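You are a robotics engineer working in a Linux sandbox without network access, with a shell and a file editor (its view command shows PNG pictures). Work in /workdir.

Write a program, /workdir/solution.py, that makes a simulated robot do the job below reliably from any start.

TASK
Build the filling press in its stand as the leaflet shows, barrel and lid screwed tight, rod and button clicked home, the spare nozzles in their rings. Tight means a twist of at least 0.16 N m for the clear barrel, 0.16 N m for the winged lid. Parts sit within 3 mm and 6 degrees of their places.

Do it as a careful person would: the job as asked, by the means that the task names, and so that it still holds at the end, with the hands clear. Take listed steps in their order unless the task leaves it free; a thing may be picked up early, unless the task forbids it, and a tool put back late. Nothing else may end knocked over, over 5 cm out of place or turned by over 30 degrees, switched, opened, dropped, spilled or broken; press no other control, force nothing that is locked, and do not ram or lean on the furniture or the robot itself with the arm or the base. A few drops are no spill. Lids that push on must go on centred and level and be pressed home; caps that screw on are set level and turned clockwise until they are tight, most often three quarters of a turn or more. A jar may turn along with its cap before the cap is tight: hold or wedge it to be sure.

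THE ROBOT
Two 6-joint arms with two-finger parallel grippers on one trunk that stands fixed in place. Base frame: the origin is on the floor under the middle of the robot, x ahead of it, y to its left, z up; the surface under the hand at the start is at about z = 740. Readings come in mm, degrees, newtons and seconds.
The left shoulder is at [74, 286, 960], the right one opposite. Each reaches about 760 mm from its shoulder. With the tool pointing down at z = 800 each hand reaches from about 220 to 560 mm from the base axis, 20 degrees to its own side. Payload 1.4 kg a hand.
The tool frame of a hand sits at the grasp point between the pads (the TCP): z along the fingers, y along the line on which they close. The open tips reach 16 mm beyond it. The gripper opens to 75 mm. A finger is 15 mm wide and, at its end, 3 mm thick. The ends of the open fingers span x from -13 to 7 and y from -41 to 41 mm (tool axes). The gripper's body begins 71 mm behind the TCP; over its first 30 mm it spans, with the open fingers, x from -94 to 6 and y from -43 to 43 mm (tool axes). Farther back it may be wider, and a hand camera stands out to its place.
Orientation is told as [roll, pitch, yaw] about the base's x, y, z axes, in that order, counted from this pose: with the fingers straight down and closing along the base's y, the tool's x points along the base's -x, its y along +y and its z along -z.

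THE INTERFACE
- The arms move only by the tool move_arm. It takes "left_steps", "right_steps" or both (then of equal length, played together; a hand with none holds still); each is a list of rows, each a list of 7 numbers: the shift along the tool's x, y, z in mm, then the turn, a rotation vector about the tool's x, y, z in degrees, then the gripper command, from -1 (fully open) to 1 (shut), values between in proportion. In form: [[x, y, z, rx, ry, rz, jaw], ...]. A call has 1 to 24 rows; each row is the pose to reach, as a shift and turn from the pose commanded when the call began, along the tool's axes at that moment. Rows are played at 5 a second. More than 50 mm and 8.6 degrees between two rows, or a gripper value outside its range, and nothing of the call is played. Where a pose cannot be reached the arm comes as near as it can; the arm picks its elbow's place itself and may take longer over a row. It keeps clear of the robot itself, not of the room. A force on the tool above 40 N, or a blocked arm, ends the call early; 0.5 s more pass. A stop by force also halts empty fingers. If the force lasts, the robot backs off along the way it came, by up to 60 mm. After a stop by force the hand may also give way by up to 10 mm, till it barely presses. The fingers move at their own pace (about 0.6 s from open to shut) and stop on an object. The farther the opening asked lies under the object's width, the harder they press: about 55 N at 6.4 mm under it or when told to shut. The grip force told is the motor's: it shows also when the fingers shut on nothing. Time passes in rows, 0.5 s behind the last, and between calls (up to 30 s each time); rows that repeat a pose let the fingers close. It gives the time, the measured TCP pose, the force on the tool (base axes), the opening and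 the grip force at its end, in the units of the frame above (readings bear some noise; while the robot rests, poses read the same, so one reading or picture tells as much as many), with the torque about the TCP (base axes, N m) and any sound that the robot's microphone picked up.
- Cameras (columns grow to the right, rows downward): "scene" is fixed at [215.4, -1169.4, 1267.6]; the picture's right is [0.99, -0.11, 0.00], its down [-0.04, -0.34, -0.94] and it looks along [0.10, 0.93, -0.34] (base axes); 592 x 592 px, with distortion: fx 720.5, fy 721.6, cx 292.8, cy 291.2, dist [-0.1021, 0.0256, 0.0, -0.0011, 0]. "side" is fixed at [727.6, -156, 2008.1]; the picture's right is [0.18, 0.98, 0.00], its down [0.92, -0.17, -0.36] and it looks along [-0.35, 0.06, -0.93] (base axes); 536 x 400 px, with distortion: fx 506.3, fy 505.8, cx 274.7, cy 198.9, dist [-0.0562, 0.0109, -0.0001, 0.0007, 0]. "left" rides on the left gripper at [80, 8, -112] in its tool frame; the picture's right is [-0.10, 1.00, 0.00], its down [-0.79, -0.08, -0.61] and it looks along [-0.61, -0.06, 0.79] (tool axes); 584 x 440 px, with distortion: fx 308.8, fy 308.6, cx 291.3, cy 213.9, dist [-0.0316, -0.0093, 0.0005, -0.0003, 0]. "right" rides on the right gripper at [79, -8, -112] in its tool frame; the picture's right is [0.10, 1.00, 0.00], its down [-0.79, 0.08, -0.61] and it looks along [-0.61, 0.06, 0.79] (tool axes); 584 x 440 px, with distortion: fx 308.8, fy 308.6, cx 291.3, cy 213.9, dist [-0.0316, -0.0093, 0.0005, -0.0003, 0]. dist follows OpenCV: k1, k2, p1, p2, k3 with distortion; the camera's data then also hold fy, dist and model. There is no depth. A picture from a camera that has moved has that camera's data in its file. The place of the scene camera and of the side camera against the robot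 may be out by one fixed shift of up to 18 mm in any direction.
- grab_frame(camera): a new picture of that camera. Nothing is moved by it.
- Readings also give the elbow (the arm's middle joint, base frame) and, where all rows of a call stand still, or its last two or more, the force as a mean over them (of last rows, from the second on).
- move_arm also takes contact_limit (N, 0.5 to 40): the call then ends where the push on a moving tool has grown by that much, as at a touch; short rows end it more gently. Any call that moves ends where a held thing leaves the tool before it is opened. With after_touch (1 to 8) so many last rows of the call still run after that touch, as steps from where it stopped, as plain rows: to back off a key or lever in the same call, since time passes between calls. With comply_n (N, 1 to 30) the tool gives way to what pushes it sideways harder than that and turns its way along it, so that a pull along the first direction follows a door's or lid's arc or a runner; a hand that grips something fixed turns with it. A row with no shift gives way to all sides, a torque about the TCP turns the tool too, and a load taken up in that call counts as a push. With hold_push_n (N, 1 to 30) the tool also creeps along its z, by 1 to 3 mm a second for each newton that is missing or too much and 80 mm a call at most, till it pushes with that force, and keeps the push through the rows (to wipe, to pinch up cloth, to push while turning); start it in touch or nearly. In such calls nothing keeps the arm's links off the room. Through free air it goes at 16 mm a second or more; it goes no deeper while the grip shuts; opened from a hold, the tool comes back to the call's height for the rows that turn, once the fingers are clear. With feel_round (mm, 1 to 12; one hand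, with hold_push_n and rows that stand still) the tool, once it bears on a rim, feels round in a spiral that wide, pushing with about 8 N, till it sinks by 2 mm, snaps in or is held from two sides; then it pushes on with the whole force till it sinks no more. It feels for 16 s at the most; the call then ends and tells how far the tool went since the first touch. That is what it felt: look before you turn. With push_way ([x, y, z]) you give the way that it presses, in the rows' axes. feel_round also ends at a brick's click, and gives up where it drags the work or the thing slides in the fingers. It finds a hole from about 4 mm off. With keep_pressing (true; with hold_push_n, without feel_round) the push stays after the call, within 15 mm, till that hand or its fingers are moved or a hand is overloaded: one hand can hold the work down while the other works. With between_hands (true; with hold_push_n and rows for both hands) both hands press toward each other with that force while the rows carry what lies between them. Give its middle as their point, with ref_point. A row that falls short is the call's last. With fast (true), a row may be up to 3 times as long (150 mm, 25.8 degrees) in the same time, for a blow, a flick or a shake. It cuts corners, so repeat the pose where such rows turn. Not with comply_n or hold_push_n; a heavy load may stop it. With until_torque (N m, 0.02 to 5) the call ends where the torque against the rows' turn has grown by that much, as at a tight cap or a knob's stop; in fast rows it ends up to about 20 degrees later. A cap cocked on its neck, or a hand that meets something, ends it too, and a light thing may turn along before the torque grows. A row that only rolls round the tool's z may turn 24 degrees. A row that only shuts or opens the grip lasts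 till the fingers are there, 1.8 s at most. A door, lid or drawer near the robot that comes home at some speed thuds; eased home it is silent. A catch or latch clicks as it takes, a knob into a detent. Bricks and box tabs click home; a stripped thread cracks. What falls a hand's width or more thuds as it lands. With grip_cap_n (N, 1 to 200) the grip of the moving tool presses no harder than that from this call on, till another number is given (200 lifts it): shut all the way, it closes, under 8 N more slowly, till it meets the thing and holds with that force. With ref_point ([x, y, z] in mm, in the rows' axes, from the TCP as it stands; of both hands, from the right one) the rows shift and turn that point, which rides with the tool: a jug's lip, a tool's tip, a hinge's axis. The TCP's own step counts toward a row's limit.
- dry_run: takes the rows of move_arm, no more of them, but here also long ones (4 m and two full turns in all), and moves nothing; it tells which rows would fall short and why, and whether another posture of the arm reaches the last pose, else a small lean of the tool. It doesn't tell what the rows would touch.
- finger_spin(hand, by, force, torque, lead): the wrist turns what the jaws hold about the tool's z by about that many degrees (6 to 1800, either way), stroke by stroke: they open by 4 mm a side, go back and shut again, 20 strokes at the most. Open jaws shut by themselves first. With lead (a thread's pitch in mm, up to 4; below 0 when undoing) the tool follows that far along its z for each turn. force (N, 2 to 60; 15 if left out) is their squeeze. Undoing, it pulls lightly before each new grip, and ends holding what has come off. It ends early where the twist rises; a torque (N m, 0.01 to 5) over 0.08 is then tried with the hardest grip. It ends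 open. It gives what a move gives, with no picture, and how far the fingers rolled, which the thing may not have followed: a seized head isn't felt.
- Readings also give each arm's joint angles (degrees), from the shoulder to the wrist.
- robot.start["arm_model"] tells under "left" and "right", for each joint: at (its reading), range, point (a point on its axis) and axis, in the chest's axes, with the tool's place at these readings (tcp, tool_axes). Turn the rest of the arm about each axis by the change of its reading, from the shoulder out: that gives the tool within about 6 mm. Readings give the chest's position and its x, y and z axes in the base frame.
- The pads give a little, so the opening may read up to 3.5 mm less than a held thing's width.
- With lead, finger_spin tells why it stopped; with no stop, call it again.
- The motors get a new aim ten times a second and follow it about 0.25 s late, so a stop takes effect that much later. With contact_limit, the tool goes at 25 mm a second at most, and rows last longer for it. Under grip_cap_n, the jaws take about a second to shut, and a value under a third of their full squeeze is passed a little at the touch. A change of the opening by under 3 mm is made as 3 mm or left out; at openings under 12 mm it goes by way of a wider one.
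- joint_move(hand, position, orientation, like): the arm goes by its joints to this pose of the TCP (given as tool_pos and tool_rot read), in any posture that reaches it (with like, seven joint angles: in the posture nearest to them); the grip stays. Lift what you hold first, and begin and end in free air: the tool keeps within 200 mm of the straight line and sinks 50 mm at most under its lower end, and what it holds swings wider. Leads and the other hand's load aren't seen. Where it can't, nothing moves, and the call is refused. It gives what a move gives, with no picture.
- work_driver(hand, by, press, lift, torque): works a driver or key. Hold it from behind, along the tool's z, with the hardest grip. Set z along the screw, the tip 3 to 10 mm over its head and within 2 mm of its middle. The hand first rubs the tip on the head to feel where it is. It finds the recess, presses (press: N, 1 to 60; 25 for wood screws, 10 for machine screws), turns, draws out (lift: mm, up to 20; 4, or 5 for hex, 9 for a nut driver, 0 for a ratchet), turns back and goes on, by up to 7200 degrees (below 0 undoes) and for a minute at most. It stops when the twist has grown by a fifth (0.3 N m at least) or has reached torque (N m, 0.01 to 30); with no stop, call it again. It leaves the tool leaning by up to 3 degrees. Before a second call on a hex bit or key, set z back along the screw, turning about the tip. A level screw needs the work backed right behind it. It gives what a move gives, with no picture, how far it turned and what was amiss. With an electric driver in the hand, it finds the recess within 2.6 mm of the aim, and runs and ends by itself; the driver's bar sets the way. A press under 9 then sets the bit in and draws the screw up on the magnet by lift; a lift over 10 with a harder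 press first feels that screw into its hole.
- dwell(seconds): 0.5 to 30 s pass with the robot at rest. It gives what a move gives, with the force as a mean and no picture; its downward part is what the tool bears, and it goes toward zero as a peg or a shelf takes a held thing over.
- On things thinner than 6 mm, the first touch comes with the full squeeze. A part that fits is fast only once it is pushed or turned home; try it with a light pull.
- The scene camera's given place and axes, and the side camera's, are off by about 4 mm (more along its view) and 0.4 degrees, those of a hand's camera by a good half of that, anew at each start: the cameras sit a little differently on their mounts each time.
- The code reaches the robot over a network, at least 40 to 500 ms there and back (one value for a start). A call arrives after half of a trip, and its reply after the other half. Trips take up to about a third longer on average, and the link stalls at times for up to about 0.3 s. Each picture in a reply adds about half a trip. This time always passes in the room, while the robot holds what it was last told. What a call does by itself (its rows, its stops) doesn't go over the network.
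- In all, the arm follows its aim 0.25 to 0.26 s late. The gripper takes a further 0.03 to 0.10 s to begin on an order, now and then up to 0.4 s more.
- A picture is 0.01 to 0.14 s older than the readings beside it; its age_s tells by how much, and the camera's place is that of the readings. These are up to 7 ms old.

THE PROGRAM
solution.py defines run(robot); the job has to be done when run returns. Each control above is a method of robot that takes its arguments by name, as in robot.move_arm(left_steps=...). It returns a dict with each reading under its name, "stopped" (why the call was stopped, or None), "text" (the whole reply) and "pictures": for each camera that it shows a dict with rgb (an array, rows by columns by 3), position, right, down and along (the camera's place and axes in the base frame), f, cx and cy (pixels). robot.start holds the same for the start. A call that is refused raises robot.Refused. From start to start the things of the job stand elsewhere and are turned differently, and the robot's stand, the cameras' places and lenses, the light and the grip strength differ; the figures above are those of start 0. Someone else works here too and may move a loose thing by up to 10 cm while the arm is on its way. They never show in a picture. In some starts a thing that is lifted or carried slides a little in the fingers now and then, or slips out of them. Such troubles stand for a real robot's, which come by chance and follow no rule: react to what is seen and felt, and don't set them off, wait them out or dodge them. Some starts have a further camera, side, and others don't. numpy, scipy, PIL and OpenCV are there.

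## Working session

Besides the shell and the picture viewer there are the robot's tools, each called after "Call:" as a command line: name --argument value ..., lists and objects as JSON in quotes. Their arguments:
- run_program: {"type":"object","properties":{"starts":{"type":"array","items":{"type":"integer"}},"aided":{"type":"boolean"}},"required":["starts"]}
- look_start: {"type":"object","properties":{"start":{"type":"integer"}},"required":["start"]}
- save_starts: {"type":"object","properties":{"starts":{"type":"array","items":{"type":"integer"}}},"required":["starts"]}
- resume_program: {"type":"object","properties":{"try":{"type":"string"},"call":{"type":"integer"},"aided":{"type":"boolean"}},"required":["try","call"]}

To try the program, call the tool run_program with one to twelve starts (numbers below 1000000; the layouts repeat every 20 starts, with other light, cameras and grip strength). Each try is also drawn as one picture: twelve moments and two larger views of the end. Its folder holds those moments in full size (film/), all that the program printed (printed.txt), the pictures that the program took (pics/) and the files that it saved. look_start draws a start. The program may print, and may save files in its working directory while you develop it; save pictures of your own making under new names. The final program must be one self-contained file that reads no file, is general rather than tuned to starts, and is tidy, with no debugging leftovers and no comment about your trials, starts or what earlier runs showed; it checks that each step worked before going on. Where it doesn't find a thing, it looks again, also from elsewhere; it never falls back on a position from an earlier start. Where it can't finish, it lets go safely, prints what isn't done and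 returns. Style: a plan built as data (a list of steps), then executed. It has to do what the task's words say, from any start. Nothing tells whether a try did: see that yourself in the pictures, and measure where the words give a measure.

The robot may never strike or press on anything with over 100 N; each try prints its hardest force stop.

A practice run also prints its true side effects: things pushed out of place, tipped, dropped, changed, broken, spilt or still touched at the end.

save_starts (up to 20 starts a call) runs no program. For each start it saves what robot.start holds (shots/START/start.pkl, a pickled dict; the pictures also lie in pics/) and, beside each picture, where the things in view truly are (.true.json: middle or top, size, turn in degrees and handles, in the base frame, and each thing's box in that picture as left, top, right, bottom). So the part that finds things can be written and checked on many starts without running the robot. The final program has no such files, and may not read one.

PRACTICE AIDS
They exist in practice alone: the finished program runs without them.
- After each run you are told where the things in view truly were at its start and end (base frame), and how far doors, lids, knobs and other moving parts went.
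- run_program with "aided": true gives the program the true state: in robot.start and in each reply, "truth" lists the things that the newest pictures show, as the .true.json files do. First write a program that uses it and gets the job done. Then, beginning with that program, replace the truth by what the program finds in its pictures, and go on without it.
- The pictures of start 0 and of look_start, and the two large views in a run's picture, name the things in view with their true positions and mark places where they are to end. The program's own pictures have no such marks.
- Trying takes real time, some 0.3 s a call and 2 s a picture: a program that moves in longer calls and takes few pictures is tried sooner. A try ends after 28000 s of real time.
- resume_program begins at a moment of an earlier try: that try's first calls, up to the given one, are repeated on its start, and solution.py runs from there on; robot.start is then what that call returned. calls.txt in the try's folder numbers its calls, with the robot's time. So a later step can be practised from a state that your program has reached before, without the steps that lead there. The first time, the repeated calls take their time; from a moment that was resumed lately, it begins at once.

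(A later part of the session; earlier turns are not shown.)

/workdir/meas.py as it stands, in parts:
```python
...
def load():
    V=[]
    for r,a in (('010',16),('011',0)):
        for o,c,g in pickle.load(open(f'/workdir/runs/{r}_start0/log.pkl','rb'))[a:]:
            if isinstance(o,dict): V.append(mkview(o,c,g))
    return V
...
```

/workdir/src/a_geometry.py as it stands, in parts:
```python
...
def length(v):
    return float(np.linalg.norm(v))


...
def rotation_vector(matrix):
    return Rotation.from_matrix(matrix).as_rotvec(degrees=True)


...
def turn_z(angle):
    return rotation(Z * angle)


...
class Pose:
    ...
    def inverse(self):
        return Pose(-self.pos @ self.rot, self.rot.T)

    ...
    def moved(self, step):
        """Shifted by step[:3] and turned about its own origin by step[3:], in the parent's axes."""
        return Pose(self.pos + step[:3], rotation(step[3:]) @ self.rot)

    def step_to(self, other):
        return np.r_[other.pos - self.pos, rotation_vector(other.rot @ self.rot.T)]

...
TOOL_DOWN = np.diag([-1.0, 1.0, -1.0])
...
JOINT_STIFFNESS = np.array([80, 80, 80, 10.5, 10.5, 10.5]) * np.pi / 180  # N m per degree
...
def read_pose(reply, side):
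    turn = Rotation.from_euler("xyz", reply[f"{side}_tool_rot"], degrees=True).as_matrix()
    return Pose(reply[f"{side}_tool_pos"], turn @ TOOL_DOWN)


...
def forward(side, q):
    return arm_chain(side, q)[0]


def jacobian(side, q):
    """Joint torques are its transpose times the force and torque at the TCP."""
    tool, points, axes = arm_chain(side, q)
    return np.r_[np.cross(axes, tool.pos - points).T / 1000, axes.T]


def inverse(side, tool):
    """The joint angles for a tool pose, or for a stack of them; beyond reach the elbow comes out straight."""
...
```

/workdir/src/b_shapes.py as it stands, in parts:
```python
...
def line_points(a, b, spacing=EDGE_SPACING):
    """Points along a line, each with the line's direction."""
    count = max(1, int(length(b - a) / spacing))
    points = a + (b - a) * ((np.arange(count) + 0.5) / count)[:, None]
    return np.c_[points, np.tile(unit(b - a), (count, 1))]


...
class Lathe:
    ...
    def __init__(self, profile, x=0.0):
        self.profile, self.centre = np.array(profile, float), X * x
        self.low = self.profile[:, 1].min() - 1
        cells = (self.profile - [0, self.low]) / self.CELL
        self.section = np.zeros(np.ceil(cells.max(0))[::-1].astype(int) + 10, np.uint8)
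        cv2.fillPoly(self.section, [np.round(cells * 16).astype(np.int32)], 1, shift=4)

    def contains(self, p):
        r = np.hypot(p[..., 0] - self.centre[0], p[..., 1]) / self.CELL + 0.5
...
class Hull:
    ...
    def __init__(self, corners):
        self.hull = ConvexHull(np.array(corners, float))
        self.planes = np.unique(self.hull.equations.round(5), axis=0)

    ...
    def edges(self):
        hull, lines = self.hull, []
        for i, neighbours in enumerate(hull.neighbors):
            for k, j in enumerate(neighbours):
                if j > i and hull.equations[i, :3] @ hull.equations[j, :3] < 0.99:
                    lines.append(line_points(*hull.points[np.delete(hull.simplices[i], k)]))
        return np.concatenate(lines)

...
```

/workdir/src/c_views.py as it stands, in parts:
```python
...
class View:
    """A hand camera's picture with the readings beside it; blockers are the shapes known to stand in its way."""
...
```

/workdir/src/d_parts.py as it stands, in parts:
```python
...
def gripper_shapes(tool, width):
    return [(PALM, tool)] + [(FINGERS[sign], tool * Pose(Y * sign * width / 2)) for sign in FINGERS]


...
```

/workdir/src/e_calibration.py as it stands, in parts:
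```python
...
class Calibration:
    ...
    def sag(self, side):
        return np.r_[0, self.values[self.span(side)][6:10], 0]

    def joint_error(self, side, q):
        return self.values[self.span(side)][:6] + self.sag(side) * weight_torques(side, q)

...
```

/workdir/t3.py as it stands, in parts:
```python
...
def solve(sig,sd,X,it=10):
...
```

```bash
cd /workdir && cat src/e_calibration.py dev.py surv.py x_survey.py t5.py
```

```text
# ---------------------------------------------------------------- where the arms truly are

def features(view):
    """Rays (as slopes) and descriptors of the distinct points that the gripper does not cover."""
    free = np.full(view.rgb.shape[:2], 255, np.uint8)
    for shape, pose in view.blockers:
        for solid in shape.solids:
            cv2.fillConvexPoly(free, cv2.convexHull(view.project(pose(solid.hull.points)).astype(np.int32)), 0)
    free[int(view.size[1] * 0.7):] = 0
    sift = cv2.SIFT_create(1200, contrastThreshold=0.02, enable_precise_upscale=True)
    points, codes = sift.detectAndCompute(cv2.cvtColor(view.rgb, cv2.COLOR_RGB2GRAY), cv2.erode(free, np.ones((13, 13))))
    if len(points) < 10:
        return np.zeros((0, 2)), np.zeros((0, 128))
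    return view.straightened([p.pt for p in points]), np.sqrt(codes / codes.sum(1, keepdims=True))


def matching_features(first, second, first_features, second_features):
    """Pairs of feature numbers that show the same point in both views."""
    (slopes1, codes1), (slopes2, codes2) = first_features, second_features
    if min(len(codes1), len(codes2)) == 0:
        return []
    apart = np.sqrt(np.maximum(2 - 2 * codes1 @ codes2.T, 0))
    nearest = apart.argmin(1)
    clear = apart.min(1) < 0.75 * np.partition(apart, 1, axis=1)[:, 1]
    a = np.nonzero(clear & (apart.argmin(0)[nearest] == np.arange(len(nearest))))[0]
    b = nearest[a]
    rays1, rays2 = (unit(np.c_[s, np.ones(len(s))]) @ v.camera.rot.T for s, v in ((slopes1[a], first), (slopes2[b], second)))
    plausible = abs((unit(np.cross(rays1, first.camera.pos - second.camera.pos)) * rays2).sum(1)) < 0.25
    a, b = a[plausible], b[plausible]
    if len(a) < 12:
        return []
    agree = cv2.findEssentialMat(slopes1[a], slopes2[b], np.eye(3), cv2.USAC_MAGSAC, 0.999, 1 / first.focal[0])[1]
    if agree is None or agree.sum() < 12:
        return []
    return list(zip(a[agree.ravel() > 0], b[agree.ravel() > 0]))


def feature_tracks(views):
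    """Points seen in three views or more: for each sighting the view's number, the point's and the ray's slopes."""
    found = [features(view) for view in views]
    owner = np.concatenate([np.full(len(f[0]), i) for i, f in enumerate(found)])
    starts = np.searchsorted(owner, np.arange(len(views)))
    links = np.array([(starts[i] + a, starts[j] + b) for i, j in itertools.combinations(range(len(views)), 2)
                      for a, b in matching_features(views[i], views[j], found[i], found[j])], int).reshape(-1, 2)
    track = connected_components(coo_matrix((np.ones(len(links)), links.T), (len(owner),) * 2), directed=False)[1]
    sizes = np.bincount(track)
    different = np.bincount(np.unique(np.c_[track, owner], axis=0)[:, 0])
    kept = ((sizes >= 3) & (sizes == different))[track]
    return owner[kept], np.unique(track[kept], return_inverse=True)[1], np.concatenate([f[0] for f in found])[kept]


def summed(values, index, count):
    total = np.zeros((count, *values.shape[1:]))
    np.add.at(total, index, values)
    return total


@dataclass
class Landmark:
    """A thing at rest on the table, and how it was seen: view, pose in the camera's frame, information."""
    pose: Pose
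    sightings: list = field(default_factory=list)


class Calibration:
    """For each arm: six joint offsets, the sag of four joints per N m, the camera's shift and turn on its mount."""
    USUAL = np.r_[np.zeros(6), 0.045, 0.04, 0.45, 0.85, np.zeros(6)]
    LEEWAY = np.r_[1, 1, 1, 3, 3, 3, 0.03, 0.06, 0.2, 0.4, 2.5, 2.5, 2.5, 0.25, 0.25, 0.25]
    JITTER = 0.08
    ON_TABLE = np.array([50, 50, 0.4, 0.2, 0.2, 20])

    def __init__(self, start):
        self.mounts, self.landmarks = {}, []
        for side in SIDES:
            picture = start["pictures"][side]
            axes = Rotation.from_matrix(np.array([picture["right"], picture["down"], picture["along"]]).T).as_matrix()
            self.mounts[side] = read_pose(start, side).inverse * Pose(picture["position"], axes)
        self.values = self.prior = np.tile(self.USUAL, 2)
        self.information = np.diag(np.tile(self.LEEWAY, 2) ** -2)

    def span(self, side):
        first = list(SIDES).index(side) * len(self.USUAL)
        return slice(first, first + len(self.USUAL))

    def sag(self, side):
        return np.r_[0, self.values[self.span(side)][6:10], 0]

    def joint_error(self, side, q):
        return self.values[self.span(side)][:6] + self.sag(side) * weight_torques(side, q)

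    def tool(self, side, q):
        return forward(side, q + self.joint_error(side, q))

    def mount(self, side):
        return self.mounts[side].moved(self.values[self.span(side)][10:])

    def reading_for(self, side, tool):
        """The joint readings at which the tool truly has this pose."""
        q = true = inverse(side, tool)
        for _ in range(3):
            q = true - self.joint_error(side, q)
        return q

    def camera(self, side, q, jitter=0.0):
        """The camera's pose and how it changes with the joints and with the calibration's values."""
        tool, points, axes = arm_chain(side, q + self.joint_error(side, q) + jitter)
        camera = tool * self.mount(side)
        by_joint = np.r_[np.radians(np.cross(axes, camera.pos - points)).T, axes.T]
        by_value = np.zeros((6, len(self.values)))
        by_value[:, self.span(side)] = np.c_[by_joint, (by_joint * weight_torques(side, q))[:, 1:5], block_diag(tool.rot, tool.rot)]
        return camera, by_joint, by_value

    def adjust_to_pictures(self, views):
        """Bundle adjustment on points that several views share. Gives the number of sightings that agree."""
        seen_in, point, slopes = feature_tracks(views)
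        if len(point) == 0:
            return 0
        count, points_count, size, focal = len(views), point.max() + 1, len(self.values), views[0].focal[0]
        jitter, points = np.zeros((count, 6)), None
        stiffness = block_diag(self.information, np.eye(6 * count) / self.JITTER ** 2)
        for tolerance in np.r_[np.geomspace(40, 0.6, 11), 0.6, 0.6]:
            cameras, by_joint, by_value = zip(*[self.camera(v.side, v.q, j) for v, j in zip(views, jitter)])
            eyes, axes = np.array([c.pos for c in cameras])[seen_in], np.array([c.rot for c in cameras])[seen_in]
            if points is None or tolerance > 5:
                rays = unit(np.einsum("nij,nj->ni", axes, np.c_[slopes, np.ones(len(slopes))]))
                across = np.eye(3) - rays[:, :, None] * rays[:, None] * 0.9999
                pulls = np.einsum("nij,nj->ni", across, eyes + 500 * rays)
                points = np.linalg.solve(summed(across, point, points_count), summed(pulls, point, points_count)[..., None])[..., 0]
            sight = points[point] - eyes
            local = np.einsum("nji,nj->ni", axes, sight)
            depth = np.maximum(local[:, 2:], 80)
            miss = (local[:, :2] / depth - slopes) * focal
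            error = np.linalg.norm(miss, axis=1)
            weight = (local[:, 2] > 80) / (0.4 * np.sqrt(1 + (error / tolerance) ** 2))
            lens = np.concatenate([np.broadcast_to(np.eye(2), (len(depth), 2, 2)), -(local[:, :2] / depth)[..., None]], 2)
            by_point = lens @ axes.transpose(0, 2, 1) * (focal * weight / depth[:, 0])[:, None, None]
            by_camera = np.concatenate([-by_point, np.radians(by_point @ cross_matrix(sight))], 2)
            miss = (miss * weight[:, None])[..., None]
            point_rows, camera_rows = by_point.transpose(0, 2, 1), by_camera.transpose(0, 2, 1)
            point_inverse = np.linalg.inv(summed(point_rows @ by_point, point, points_count) + 1e-5 * np.eye(3))
            point_slope = summed(point_rows @ miss, point, points_count)
            coupling = np.zeros((count, 6, points_count, 3))
            coupling[seen_in, :, point] = camera_rows @ by_point
            coupling = coupling.reshape(6 * count, points_count, 3)
            reduced = (coupling.transpose(1, 0, 2) @ point_inverse).transpose(1, 0, 2).reshape(6 * count, -1)
            coupling = coupling.reshape(6 * count, -1)
            normal = block_diag(*summed(camera_rows @ by_camera, seen_in, count)) - reduced @ coupling.T
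            slope = summed(camera_rows @ miss, seen_in, count).ravel() - reduced @ point_slope.ravel()
            chain = np.c_[np.concatenate(by_value), block_diag(*by_joint)]
            normal = chain.T @ normal @ chain + stiffness
            step = -np.linalg.solve(normal, chain.T @ slope + stiffness @ np.r_[self.values - self.prior, jitter.ravel()])
            self.values, jitter = self.values + step[:size], jitter + step[size:].reshape(-1, 6)
            points = points - (point_inverse @ (point_slope + (coupling.T @ (chain @ step)).reshape(-1, 3, 1)))[..., 0]
        self.prior, self.information = self.values, np.linalg.inv(np.linalg.inv(normal)[:size, :size])
        for view, own in zip(views, jitter):
            view.camera = self.camera(view.side, view.q, own)[0]
        return int((error < 1).sum())

    def add_landmark(self, shape, pose, views):
        """Notes how each of the views shows a thing that rests on the table."""
        landmark = Landmark(pose)
        self.landmarks.append(landmark)
        for view in views:
            self.add_sighting(landmark, view, fit_shape(shape, pose, [view], (3, 3, 3, 0.5, 0.5, 2), reach=3))
        return landmark

    def add_sighting(self, landmark, view, fit):
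        if fit.match > 0.6 and fit.count > 40:
            landmark.sightings.append((view.side, view.q, view.camera.inverse * fit.pose, fit.information))

    def adjust_to_landmarks(self):
        size = len(self.values)
        poses = [mark.pose for mark in self.landmarks]
        stiffness = block_diag(self.information, *[np.diag(self.ON_TABLE ** -2.0)] * len(poses))
        for tolerance in (100, 30, 12, 12):
            away = np.concatenate([self.values - self.prior] + [m.pose.step_to(p) for m, p in zip(self.landmarks, poses)])
            normal, slope = stiffness.copy(), stiffness @ away
            for k, mark in enumerate(self.landmarks):
                for side, q, relative, information in mark.sightings:
                    camera, by_joint, by_value = self.camera(side, q)
                    seen, lever = camera * relative, np.eye(6)
                    lever[:3, 3:] = -np.radians(cross_matrix(seen.pos - camera.pos))
                    shaken, depth = lever @ by_joint * self.JITTER, np.r_[seen.pos - camera.pos, 0, 0, 0] * 0.004
                    noise = shaken @ shaken.T + np.outer(depth, depth) + np.diag([0.05, 0.05, 0.05, 0.1, 0.1, 0.1])
                    weight = information @ np.linalg.inv(np.eye(6) + noise @ information)
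                    miss = poses[k].step_to(seen)
                    weight /= 1 + miss @ weight @ miss / tolerance
                    rows = np.zeros((6, len(slope)))
                    rows[:, :size], rows[:, size + 6 * k:size + 6 * k + 6] = lever @ by_value, -np.eye(6)
                    normal += rows.T @ weight @ rows
                    slope += rows.T @ weight @ miss
            step = -np.linalg.solve(normal, slope)
            self.values = self.values + step[:size]
            poses = [pose.moved(own) for pose, own in zip(poses, step[size:].reshape(-1, 6))]
        for mark, pose in zip(self.landmarks, poses):
            shift = mark.pose.step_to(pose)
            mark.pose = mark.pose.moved(shift * [1, 1, 0, 0, 0, 1])


import glob,pickle,os,sys
_src=''.join(open(f).read() for f in sorted(glob.glob('/workdir/src/[a-y]_*.py')))
exec(compile(_src,'sol','exec'))
from montage import montage
np.set_printoptions(linewidth=200,suppress=True,precision=2)
def overlay(view,items,scale=3,pad=25,flip=True,gamma=0.7,crop=True):
    pts=[view.project(p(shown_edges(s,p,view,[i for i in items if i[0] is not s or i[1] is not p])[:,:3])) for s,p in items]
    a=np.concatenate(pts) if crop else np.zeros((0,2))
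    if len(a): lo=np.maximum(a.min(0)-pad,0).astype(int); hi=np.minimum(a.max(0)+pad,view.size).astype(int)
    else: lo=np.zeros(2,int); hi=view.size
    im=view.rgb[lo[1]:hi[1],lo[0]:hi[0],::-1]; im=(255*(im/255.)**gamma).astype(np.uint8)
    im=cv2.resize(im,None,fx=scale,fy=scale,interpolation=cv2.INTER_CUBIC)
    for k,P in enumerate(pts):
        for u in P:
            c=tuple(np.round(((u-lo)+.5)*scale-.5).astype(int).tolist()); cv2.circle(im,c,1 if scale>=3 else 0,[(255,0,0),(255,255,0),(255,0,255),(0,255,255)][k%4],-1)
    return cv2.rotate(im,cv2.ROTATE_180) if flip else im
def fitto(im,w,h):
    s=min(w/im.shape[1],h/im.shape[0]); return cv2.resize(im,None,fx=s,fy=s,interpolation=cv2.INTER_AREA)
from dev import *
import json,time
def truth_of(start,log):
    T={}
    for t in start['truth']: T[t['name']]=t
    for *_,g in log:
        for t in g.get('truth',[]): T[t['name']]=t
    return T
def loadsurvey(d,adjust=True):
    start,log=pickle.load(open(d+'/log.pkl','rb')); cal=Calibration(start); V=[]
    for s,aim,o1,o,g in log:
        q=inverse(s,read_pose(o,s)); V.append(View(g['pictures'][s],s,q,cal.camera(s,q)[0],gripper_shapes(cal.tool(s,q),o[s+'_grip_width'])))
    n=0
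    if adjust:
        if os.path.exists(d+'/cal.pkl'):
            cal.values,cal.information,cams,n=pickle.load(open(d+'/cal.pkl','rb')); cal.prior=cal.values
            for v,c in zip(V,cams): v.camera=Pose(*c)
        else:
            n=cal.adjust_to_pictures(V); pickle.dump((cal.values,cal.information,[(v.camera.pos,v.camera.rot) for v in V],n),open(d+'/cal.pkl','wb'))
        for v in V: v.blockers=gripper_shapes(v.camera*cal.mount(v.side).inverse,75)
    return cal,V,truth_of(start,log),n
import pickle
SURVEY=[(330,330,960,0,0,0),(450,330,960,0,15,0),(480,250,950,0,40,25),(420,300,940,-50,45,0),(270,330,960,-85,0,0),(270,130,970,-100,10,0),(330,120,960,0,0,0),(450,100,950,-10,22,-30),(480,60,960,-20,42,0),(400,80,1000,25,50,0),(280,130,960,45,10,0),(380,230,1080,-10,65,-35)]
def run(robot):
    log=[]
    def jump(side,q):
        p=forward(side,q)
        o=robot.joint_move(hand=side,position=p.pos.tolist(),orientation=Rotation.from_matrix(p.rot@TOOL_DOWN).as_euler('xyz',degrees=True).tolist(),like=np.insert(q,2,0).tolist())
        if o['stopped']: print(side,o['stopped'])
        return o
    home={s:inverse(s,Pose([300,380*k,1000],tool_axes(0,0))) for s,k in SIDES.items()}
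    for s in SIDES: jump(s,home[s])
    for s,k in SIDES.items():
        for x,y,z,h,t,r in SURVEY:
            q=inverse(s,Pose([x,y*k,z],tool_axes(h*k,t)@turn_z(r*k)))
            try: o1=jump(s,q)
            except robot.Refused as e: print(s,x,y,e); continue
            o=robot.dwell(seconds=1.0); g=robot.grab_frame(camera=s)
            log.append((s,q,o1,o,g))
        jump(s,home[s])
    pickle.dump((robot.start,log),open('log.pkl','wb'))
from surv import *
import meas
cal,V,T,n=loadsurvey('runs/012_start0')
SH={'nozzle ring':RING,'winged lid':LID,'thumb button':BUTTON,'piston':PISTON,'plunger rod':ROD,'clear barrel':BARREL,'yellow nozzle':NOZZLE,'green nozzle':NOZZLE,'pink nozzle':NOZZLE,'press stand':STAND,'drying block':BLOCK}
def tpose(t):
    P=Pose([*t['centre'][:2],t['foot_top_z'][0]],turn_z(t['yaw']))
    if 'barrel' in t['name']: P=Pose([*t['centre'][:2],760.4],turn_z(t['yaw'])@turn_y(90))*Pose([0,0,-50])
    return P
C=meas.load()
for v in C: v.camera=cal.camera(v.side,v.q)[0]; v.blockers=gripper_shapes(cal.tool(v.side,v.q),75)
def chk(tag):
  print(tag)
  for name,sh in SH.items():
    P=tpose(T[name]); out=[]
    vs=[v for v in C if v.name==name][:-2 if 'button' in name else None]
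    for v in vs:
        p,_=best_placing(sh,[P],[v],grid(5,.7)); f=fit_shape(sh,p,[v],(5,5,5,.3,.3,1),prior=P)
        if f.match>.6: out.append(P.step_to(f.pose))
    if out: print(' ',name,len(out),np.mean(out,0)[:3],np.std(out,0)[:3])
chk('sift only')
for name,sh in SH.items():
    if 'block' in name: continue
    P=tpose(T[name]); p,s=best_placing(sh,[P.shifted(Z*z) for z in (-4,-2,0,2,4)],V,grid(5,1)); f=fit_shape(sh,p,V,(5,5,5,.3,.3,3)); print(name,round(s,2),round(f.match,2),P.step_to(f.pose))
    m=cal.add_landmark(sh,f.pose,V); m.pose=Pose([*f.pose.pos[:2],P.pos[2]],turn_z(P.step_to(f.pose)[5])@P.rot)
cal.adjust_to_landmarks(); print(cal.values.reshape(2,-1))
for m,name in zip(cal.landmarks,SH): print(name,len(m.sightings),tpose(T[name]).step_to(m.pose))
for v in C: v.camera=cal.camera(v.side,v.q)[0]; v.blockers=gripper_shapes(cal.tool(v.side,v.q),75)
chk('anchored')
```

```bash
cd /workdir && cp -r src bak/src0 && ls shots/0 shots/0/pics | head -30; python3 - <<'E'
import json,glob
for s in range(20):
    T={}
    for f in glob.glob(f'shots/{s}/pics/*.true.json'):
        d=json.load(open(f))
        if isinstance(d,dict): d=d.get('things',d)
        for t in d: T[t['name']]=t
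    if s==0:
        for k,t in T.items(): print(k,{a:b for a,b in t.items() if a not in('name','box')})
    print(s,' '.join(f"{k.split()[-1][:4] if 'nozzle' not in k or 'ring' in k else k[:4]}({t['centre'][0]:.0f},{t['centre'][1]:.0f}{','+str(round(t['yaw'])) if any(w in k for w in ('stand','barrel','lid','block')) else ''})" for k,t in sorted(T.items()) if k in ('nozzle ring','winged lid','thumb button','piston','plunger rod','clear barrel','yellow nozzle','green nozzle','pink nozzle','press stand')))
E
```

```text
shots/0:
pics
start.pkl

shots/0/pics:
000_left.json
000_left.png
000_left.true.json
000_right.json
000_right.png
000_right.true.json
000_scene.json
000_scene.png
000_scene.true.json
000_side.json
000_side.png
000_side.true.json
press stand {'centre': [446.0, -48.0, 765.0], 'size': [180.0, 90.0, 50.0], 'yaw': 84.0, 'tilt': 0, 'foot_top_z': [740.0, 790.0]}
nozzle ring {'centre': [353.0, -226.0, 747.0], 'size': [50.0, 58.0, 15.0], 'yaw': -128.0, 'tilt': 0, 'foot_top_z': [740.0, 755.0]}
pink nozzle {'centre': [250.0, 192.0, 759.0], 'size': [27.0, 27.0, 38.0], 'yaw': -4.0, 'tilt': 0, 'foot_top_z': [740.0, 778.0]}
yellow nozzle {'centre': [358.0, 189.0, 759.0], 'size': [27.0, 27.0, 38.0], 'yaw': 24.0, 'tilt': 0, 'foot_top_z': [740.0, 778.0]}
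green nozzle {'centre': [426.0, 105.0, 759.0], 'size': [27.0, 27.0, 38.0], 'yaw': -93.0, 'tilt': 0, 'foot_top_z': [740.0, 778.0]}
piston {'centre': [510.0, -185.0, 751.0], 'size': [34.0, 34.0, 23.0], 'yaw': -85.0, 'tilt': 0, 'foot_top_z': [740.0, 763.0]}
clear barrel {'centre': [517.0, -280.0, 760.0], 'size': [41.0, 41.0, 100.0], 'yaw': -174.0, 'tilt': 90, 'foot_top_z': [740.0, 781.0]}
plunger rod {'centre': [227.0, -50.0, 798.0], 'size': [12.0, 12.0, 108.0], 'yaw': -103.0, 'tilt': 0, 'foot_top_z': [744.0, 852.0]}
winged lid {'centre': [230.0, -279.0, 751.0], 'size': [92.0, 49.0, 23.0], 'yaw': 124.0, 'tilt': 0, 'foot_top_z': [740.0, 763.0]}
thumb button {'centre': [329.0, -7.0, 752.0], 'size': [34.0, 34.0, 25.0], 'yaw': 128.0, 'tilt': 0, 'foot_top_z': [740.0, 765.0]}
drying block {'centre': [242.0, 14.0, 756.0], 'size': [176.0, 50.0, 32.0], 'yaw': -103.0, 'tilt': 0, 'foot_top_z': [740.0, 772.0]}
green felt pen {'centre': [347.0, 364.0, 758.0], 'size': [90.0, 14.0, 14.0], 'yaw': -90.0, 'tilt': 0, 'foot_top_z': [751.0, 765.0]}
leaflet {'centre': [689.0, 11.0, 873.0], 'size': [420.0, 193.0, 265.0], 'yaw': -76.0, 'tilt': 0, 'foot_top_z': [740.0, 1005.0]}
pen rest {'centre': [347.0, 359.0, 749.0], 'size': [80.0, 28.0, 18.0], 'yaw': -90.0, 'tilt': 0, 'foot_top_z': [740.0, 758.0]}
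thumb nut {'centre': [422.0, 370.0, 747.0], 'size': [24.0, 24.0, 15.0], 'yaw': -90.0, 'tilt': 0, 'foot_top_z': [740.0, 755.0]}
crank handle {'centre': [247.0, 410.0, 756.0], 'size': [16.0, 16.0, 33.0], 'yaw': -90.0, 'tilt': 0, 'foot_top_z': [740.0, 773.0]}
0 barr(517,-280,-174) gree(426,105) ring(353,-226) pink(250,192) pist(510,-185) rod(227,-50) stan(446,-48,84) butt(329,-7) lid(230,-279,124) yell(358,189)
1 barr(504,-146,-110) gree(368,17) ring(265,-79) pink(379,206) pist(378,103) rod(242,30) stan(489,44,75) butt(524,228) lid(364,-193,-114) yell(351,-82)
2 barr(357,-118,148) gree(347,175) ring(382,-239) pink(347,40) pist(437,70) rod(279,-31) stan(477,-115,-90) butt(577,-86) lid(233,-320,-61) yell(215,86)
3 barr(618,-199,-172) gree(298,-84) ring(451,-144) pink(272,-19) pist(479,-266) rod(337,81) stan(516,73,-107) butt(455,234) lid(312,-178,71) yell(347,10)
4 barr(552,-180,178) gree(401,-45) ring(768,-90) pink(521,156) pist(583,167) rod(406,92) stan(667,38,-95) butt(429,-120) lid(545,68,1) yell(387,374)
5 barr(363,4,-10) gree(313,134) ring(472,74) pink(608,182) pist(502,-185) rod(393,89) stan(577,-15,-90) butt(673,-97) lid(385,-105,-174) yell(517,266)
6 barr(573,-102,-17) gree(390,371) ring(416,78) pink(412,-10) pist(642,162) rod(383,146) stan(531,63,-77) butt(453,405) lid(393,-119,-8) yell(444,228)
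7 barr(306,-106,-174) gree(421,137) ring(530,126) pink(500,228) pist(431,-222) rod(315,-29) stan(540,-41,82) butt(425,-17) lid(511,-209,-91) yell(251,-53)
8 barr(607,-92,-165) gree(421,236) ring(639,85) pink(368,298) pist(363,77) rod(430,4) stan(367,-160,-75) butt(552,292) lid(560,-185,-41) yell(448,177)
9 barr(532,-97,5) gree(218,189) ring(427,377) pink(204,29) pist(226,126) rod(300,151) stan(495,94,-84) butt(373,21) lid(371,-129,65) yell(439,251)
10 barr(512,-134,81) gree(427,72) ring(587,298) pink(351,48) pist(642,-173) rod(354,144) stan(531,39,-86) butt(624,83) lid(379,-122,-132) yell(423,222)
11 barr(505,-65,-170) gree(437,312) ring(537,-185) pink(446,233) pist(649,-73) rod(362,138) stan(608,73,-93) butt(354,34) lid(444,55,154) yell(379,-144)
12 barr(422,-139,109) gree(476,25) ring(404,-3) pink(477,315) pist(290,2) rod(272,90) stan(474,155,99) butt(285,338) lid(309,-156,-137) yell(204,314)
13 barr(544,-146,-93) gree(332,6) ring(367,-98) pink(283,-96) pist(275,-198) rod(335,64) stan(565,24,105) butt(444,-72) lid(574,-262,24) yell(276,132)
14 barr(254,-114,-162) gree(482,244) ring(531,152) pink(312,2) pist(423,25) rod(317,120) stan(529,-6,89) butt(440,-103) lid(566,-193,27) yell(483,302)
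15 barr(609,-234,-49) gree(432,-94) ring(496,125) pink(485,-50) pist(357,-110) rod(322,-29) stan(575,-33,-94) butt(439,7) lid(389,-245,-76) yell(486,232)
16 barr(337,-127,-121) gree(363,320) ring(512,10) pink(288,-17) pist(254,-98) rod(293,59) stan(473,-180,-80) butt(437,92) lid(201,-200,138) yell(411,208)
17 barr(495,-267,59) gree(334,148) ring(332,-71) pink(227,-52) pist(366,-301) rod(272,-1) stan(515,-19,-90) butt(357,3) lid(283,-169,-97) yell(332,58)
18 barr(436,-178,130) gree(389,220) ring(558,182) pink(270,-7) pist(428,-77) rod(321,99) stan(550,-68,-93) butt(444,330) lid(389,22,-3) yell(507,100)
19 barr(415,-218,143) gree(381,244) ring(314,-94) pink(402,99) pist(366,32) rod(272,49) stan(457,-29,-95) butt(326,255) lid(273,-243,-19) yell(430,172)
```

View /workdir/start0/pics/000_side.png

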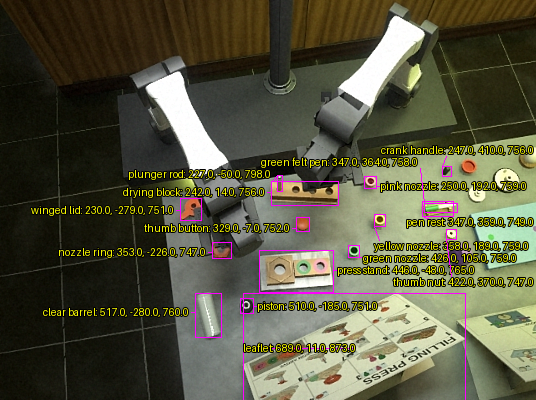

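```bash
cd /workdir && python3 - <<'E'
s=open('src/b_shapes.py').read()
s=s.replace('''        cv2.fillPoly(self.section, [np.round(cells * 16).astype(np.int32)], 1, shift=4)
''','''        cv2.fillPoly(self.section, [np.round(cells * 16).astype(np.int32)], 1, shift=4)
        self.corners = np.array([turn_z(a) @ [r * 1.02, 0, h] for r, h in self.profile for a in range(0, 360, 30)]) + self.centre
''')
s=s.replace('''        self.hull = ConvexHull(np.array(corners, float))
''','''        self.corners = np.array(corners, float)
        self.hull = ConvexHull(self.corners)
''')
s=s.replace("line_points(*hull.points[np.delete","line_points(*self.corners[np.delete")
open('src/b_shapes.py','w').write(s)
s=open('src/e_calibration.py').read()
s=s.replace("solid.hull.points","solid.corners")
open('src/e_calibration.py','w').write(s)
E
cat > src/f_arm.py <<'E'
# ---------------------------------------------------------------- moving an arm

OPEN = 75.0


class Trouble(Exception):
    """A step did not go as it should."""


class Arm:
    """One arm. Its aims are joint angles in the terms of its readings; its poses are the true ones."""
    LEAD = np.array([0.1, 0.45, 0.35, 0.2, 0.2, 0.2])  # how far friction keeps a moving joint behind its aim
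    ROW_TURN, ROWS = 6.0, 24

    def __init__(self, robot, side, calibration):
        self.robot, self.side, self.calibration = robot, side, calibration
        self.opening, self.load, self.heard = OPEN, None, ""
        self.note(robot.start)
        self.aim = self.q

    def note(self, reply):
        self.q = inverse(self.side, read_pose(reply, self.side))
        self.width = reply[f"{self.side}_grip_width"]
        self.heard += str(reply.get("sound") or "")
        self.reply = reply

    @property
    def tool(self):
        return self.calibration.tool(self.side, self.q)

    def reading_for(self, tool):
        return self.calibration.reading_for(self.side, tool)

    def take_aim(self):
        """Makes the robot's commanded pose known again; the hand must be in free air."""
        tool = forward(self.side, self.aim)
        turn = Rotation.from_matrix(tool.rot @ TOOL_DOWN).as_euler("xyz", degrees=True)
        self.note(self.robot.joint_move(hand=self.side, position=tool.pos.tolist(), orientation=turn.tolist(),
                                        like=np.insert(self.aim, 2, 0).tolist()))

    def between(self, first, last, pace):
        """Joint angles on the way from first to last, at most pace mm of the tool's way apart."""
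        tools = [forward(self.side, q) for q in np.linspace(first, last, 5)]
        steps = np.array([a.step_to(b) for a, b in zip(tools, tools[1:])]).reshape(-1, 2, 3)
        count = int(np.ceil(4 * (np.linalg.norm(steps, axis=2) / [pace, self.ROW_TURN]).max()))
        return list(np.linspace(first, last, max(count, 1) + 1)[1:])

    def play(self, aims, pace=35.0, **options):
        aims = [q for first, last in zip([self.aim, *aims], aims) for q in self.between(first, last, pace)]
        for part in np.array_split(aims, np.ceil(len(aims) / self.ROWS)):
            origin = forward(self.side, self.aim).inverse
            steps = [origin * forward(self.side, q) for q in part]
            rows = [[*step.pos, *rotation_vector(step.rot), 1 - 2 * self.opening / OPEN] for step in steps]
            reply = self.robot.move_arm(**{f"{self.side}_steps": np.array(rows).tolist()}, **options)
            self.note(reply)
            self.aim = self.q if reply["stopped"] else part[-1]
            if reply["stopped"]:
                raise Trouble(f"the {self.side} arm was stopped: {reply['stopped']}")

    def move_to(self, tool, pace=12.0):
        """Goes straight to the pose, aiming past it by as much as friction holds the joints back."""
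        start, goal = self.tool, self.reading_for(tool)
        step = start.step_to(tool)
        count = int(max(length(step[:3]) / pace, length(step[3:]) / 4)) + 1
        lead = self.LEAD * np.clip((goal - self.q) / 0.15, -1, 1)
        self.play([self.reading_for(start.moved(step * k / count)) + lead for k in range(1, count + 1)] + [goal + lead])

    def settle_at(self, tool, tolerance=1.0):
        for _ in range(3):
            self.move_to(tool)
            if length(self.tool.pos - tool.pos) < tolerance:
                break

    def torques(self, q, point, force, twist=0.0):
        """The joint torques for a force at a point and a twist about the upright."""
        lever = (point - self.calibration.tool(self.side, q).pos) / 1000
        return jacobian(self.side, q + self.calibration.joint_error(self.side, q)).T @ np.r_[force, np.cross(lever, force) + Z * twist]

    def pressing_aim(self, tool, point, force, twist=0.0):
        """The aim at which the soft joints make the tool, held at this pose, exert the force at the point."""
        q = self.reading_for(tool)
        return q + (1 / JOINT_STIFFNESS + self.calibration.sag(self.side)) * self.torques(q, point, force, twist)

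    def exerted(self):
        """Force and torque at the TCP that the joints' lag behind their aims stands for."""
        return np.linalg.solve(jacobian(self.side, self.q).T, JOINT_STIFFNESS * (self.aim - self.q))

    def loaded_tool(self):
        """The tool's pose while it presses on something."""
        bent = self.calibration.sag(self.side) * JOINT_STIFFNESS * (self.aim - self.q)
        return self.calibration.tool(self.side, self.q - bent)

    def open_to(self, opening):
        self.opening = min(opening, OPEN)
        self.play([self.aim] * 2)

    def grip(self, force):
        self.opening = 0.0
        self.play([self.aim] * 3, grip_cap_n=force)

    def look(self):
        self.note(self.robot.dwell(seconds=0.5))
        picture = self.robot.grab_frame(camera=self.side)["pictures"][self.side]
        camera = self.calibration.camera(self.side, self.q)[0]
        return View(picture, self.side, self.q, camera, gripper_shapes(self.tool, self.width))


E
grep -rh -i "sound" runs/*/calls.txt 2>/dev/null | head -3; python3 - <<'E'
import pickle
st,log=pickle.load(open('/workdir/runs/012_start0/log.pkl','rb'))
print(log[0][2]); print(st.keys())
E
```

```text
{'stopped': None, 'text': 'time_s: 3.7\nleft_tool_pos: [330.3, 331.8, 961.6]\nleft_tool_rot: [0.5, -0.2, -0.1]\nleft_ft_force: [0.2, 0.4, 1.6]\nleft_torque: [0.05, 0.02, -0.06]\nleft_grip_width: 75.0\nleft_grip_force: 0.0\nleft_joint angles: [-5.5, 9.4, 0.0, 98.5, 71.8, 90.5, -5.6]\nleft_elbow: [123.0, 306.1, 1220.1]\nright_tool_pos: [301.8, -380.4, 999.2]\nright_tool_rot: [-0.3, -0.1, -0.2]\nright_ft_force: [1.2, 1.2, 1.1]\nright_torque: [-0.05, -0.03, -0.04]\nright_grip_width: 75.0\nright_grip_force: 0.2\nright_joint angles: [-15.6, 5.2, 0.0, 94.7, 79.8, 90.3, -15.4]\nright_elbow: [103.1, -311.8, 1222.9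]\nchest position: [0.1, 0.1, 960.1]\nchest axes: [[1.0, 0.0, 0.0], [0.0, 1.0, 0.0], [0.0, 0.0, 1.0]]', 'time_s': 3.7, 'left_tool_pos': [330.3, 331.8, 961.6], 'left_tool_rot': [0.5, -0.2, -0.1], 'left_ft_force': [0.2, 0.4, 1.6], 'left_torque': [0.05, 0.02, -0.06], 'left_grip_width': 75.0, 'left_grip_force': 0.0, 'left_joint angles': [-5.5, 9.4, 0.0, 98.5, 71.8, 90.5, -5.6], 'left_elbow': [123.0, 306.1, 1220.1], 'right_tool_pos': [301.8, -380.4, 999.2], 'right_tool_rot': [-0.3, -0.1, -0.2], 'right_ft_force': [1.2, 1.2, 1.1], 'right_torque': [-0.05, -0.03, -0.04], 'right_grip_width': 75.0, 'right_grip_force': 0.2, 'right_joint angles': [-15.6, 5.2, 0.0, 94.7, 79.8, 90.3, -15.4], 'right_elbow': [103.1, -311.8, 1222.9], 'chest position': [0.1, 0.1, 960.1], 'chest axes': [[1.0, 0.0, 0.0], [0.0, 1.0, 0.0], [0.0, 0.0, 1.0]], 'truth': [{'name': 'press stand', 'centre': [446.0, -48.0, 765.0], 'size': [180.0, 90.0, 50.0], 'yaw': 84.0, 'tilt': 0, 'foot_top_z': [740.0, 790.0]}, {'name': 'nozzle ring', 'centre': [353.0, -226.0, 747.0], 'size': [50.0, 58.0, 15.0], 'yaw': -128.0, 'tilt': 0, 'foot_top_z': [740.0, 755.0]}, {'name': 'pink nozzle', 'centre': [250.0, 192.0, 759.0], 'size': [27.0, 27.0, 38.0], 'yaw': -4.0, 'tilt': 0, 'foot_top_z': [740.0, 778.0]}, {'name': 'yellow nozzle', 'centre': [358.0, 189.0, 759.0], 'size': [27.0, 27.0, 38.0], 'yaw': 24.0, 'tilt': 0, 'foot_top_z': [740.0, 778.0]}, {'name': 'green nozzle', 'centre': [426.0, 105.0, 759.0], 'size': [27.0, 27.0, 38.0], 'yaw': -93.0, 'tilt': 0, 'foot_top_z': [740.0, 778.0]}, {'name': 'piston', 'centre': [510.0, -185.0, 751.0], 'size': [34.0, 34.0, 23.0], 'yaw': -85.0, 'tilt': 0, 'foot_top_z': [740.0, 763.0]}, {'name': 'clear barrel', 'centre': [517.0, -280.0, 760.0], 'size': [41.0, 41.0, 100.0], 'yaw': -174.0, 'tilt': 90, 'foot_top_z':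 [740.0, 781.0]}, {'name': 'plunger rod', 'centre': [227.0, -50.0, 798.0], 'size': [12.0, 12.0, 108.0], 'yaw': -103.0, 'tilt': 0, 'foot_top_z': [744.0, 852.0]}, {'name': 'winged lid', 'centre': [230.0, -279.0, 751.0], 'size': [92.0, 49.0, 23.0], 'yaw': 124.0, 'tilt': 0, 'foot_top_z': [740.0, 763.0]}, {'name': 'thumb button', 'centre': [329.0, -7.0, 752.0], 'size': [34.0, 34.0, 25.0], 'yaw': 128.0, 'tilt': 0, 'foot_top_z': [740.0, 765.0]}, {'name': 'green felt pen', 'centre': [347.0, 364.0, 758.0], 'size': [90.0, 14.0, 14.0], 'yaw': -90.0, 'tilt': 0, 'foot_top_z': [751.0, 765.0]}, {'name': 'pen rest', 'centre': [347.0, 359.0, 749.0], 'size': [80.0, 28.0, 18.0], 'yaw': -90.0, 'tilt': 0, 'foot_top_z': [740.0, 758.0]}, {'name': 'crank handle', 'centre': [247.0, 410.0, 756.0], 'size': [16.0, 16.0, 33.0], 'yaw': -90.0, 'tilt': 0, 'foot_top_z': [740.0, 773.0]}, {'name': 'thumb nut', 'centre': [422.0, 370.0, 747.0], 'size': [24.0, 24.0, 15.0], 'yaw': -90.0, 'tilt': 0, 'foot_top_z': [740.0, 755.0]}, {'name': 'purple pen holder', 'centre': [490.0, 365.0, 782.0], 'size': [24.0, 48.0, 84.0], 'yaw': -90.0, 'tilt': 0, 'foot_top_z': [740.0, 824.0]}, {'name': 'small wheel', 'centre': [327.0, 475.0, 754.0], 'size': [44.0, 44.0, 28.0], 'yaw': -90.0, 'tilt': 0, 'foot_top_z': [740.0, 768.0]}], 'pictures': {}}
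dict_keys(['stopped', 'text', 'time_s', 'left_tool_pos', 'left_tool_rot', 'left_ft_force', 'left_torque', 'left_grip_width', 'left_grip_force', 'left_joint angles', 'left_elbow', 'right_tool_pos', 'right_tool_rot', 'right_ft_force', 'right_torque', 'right_grip_width', 'right_grip_force', 'right_joint angles', 'right_elbow', 'chest position', 'chest axes', 'truth', 'pictures', 'arm_model'])
```

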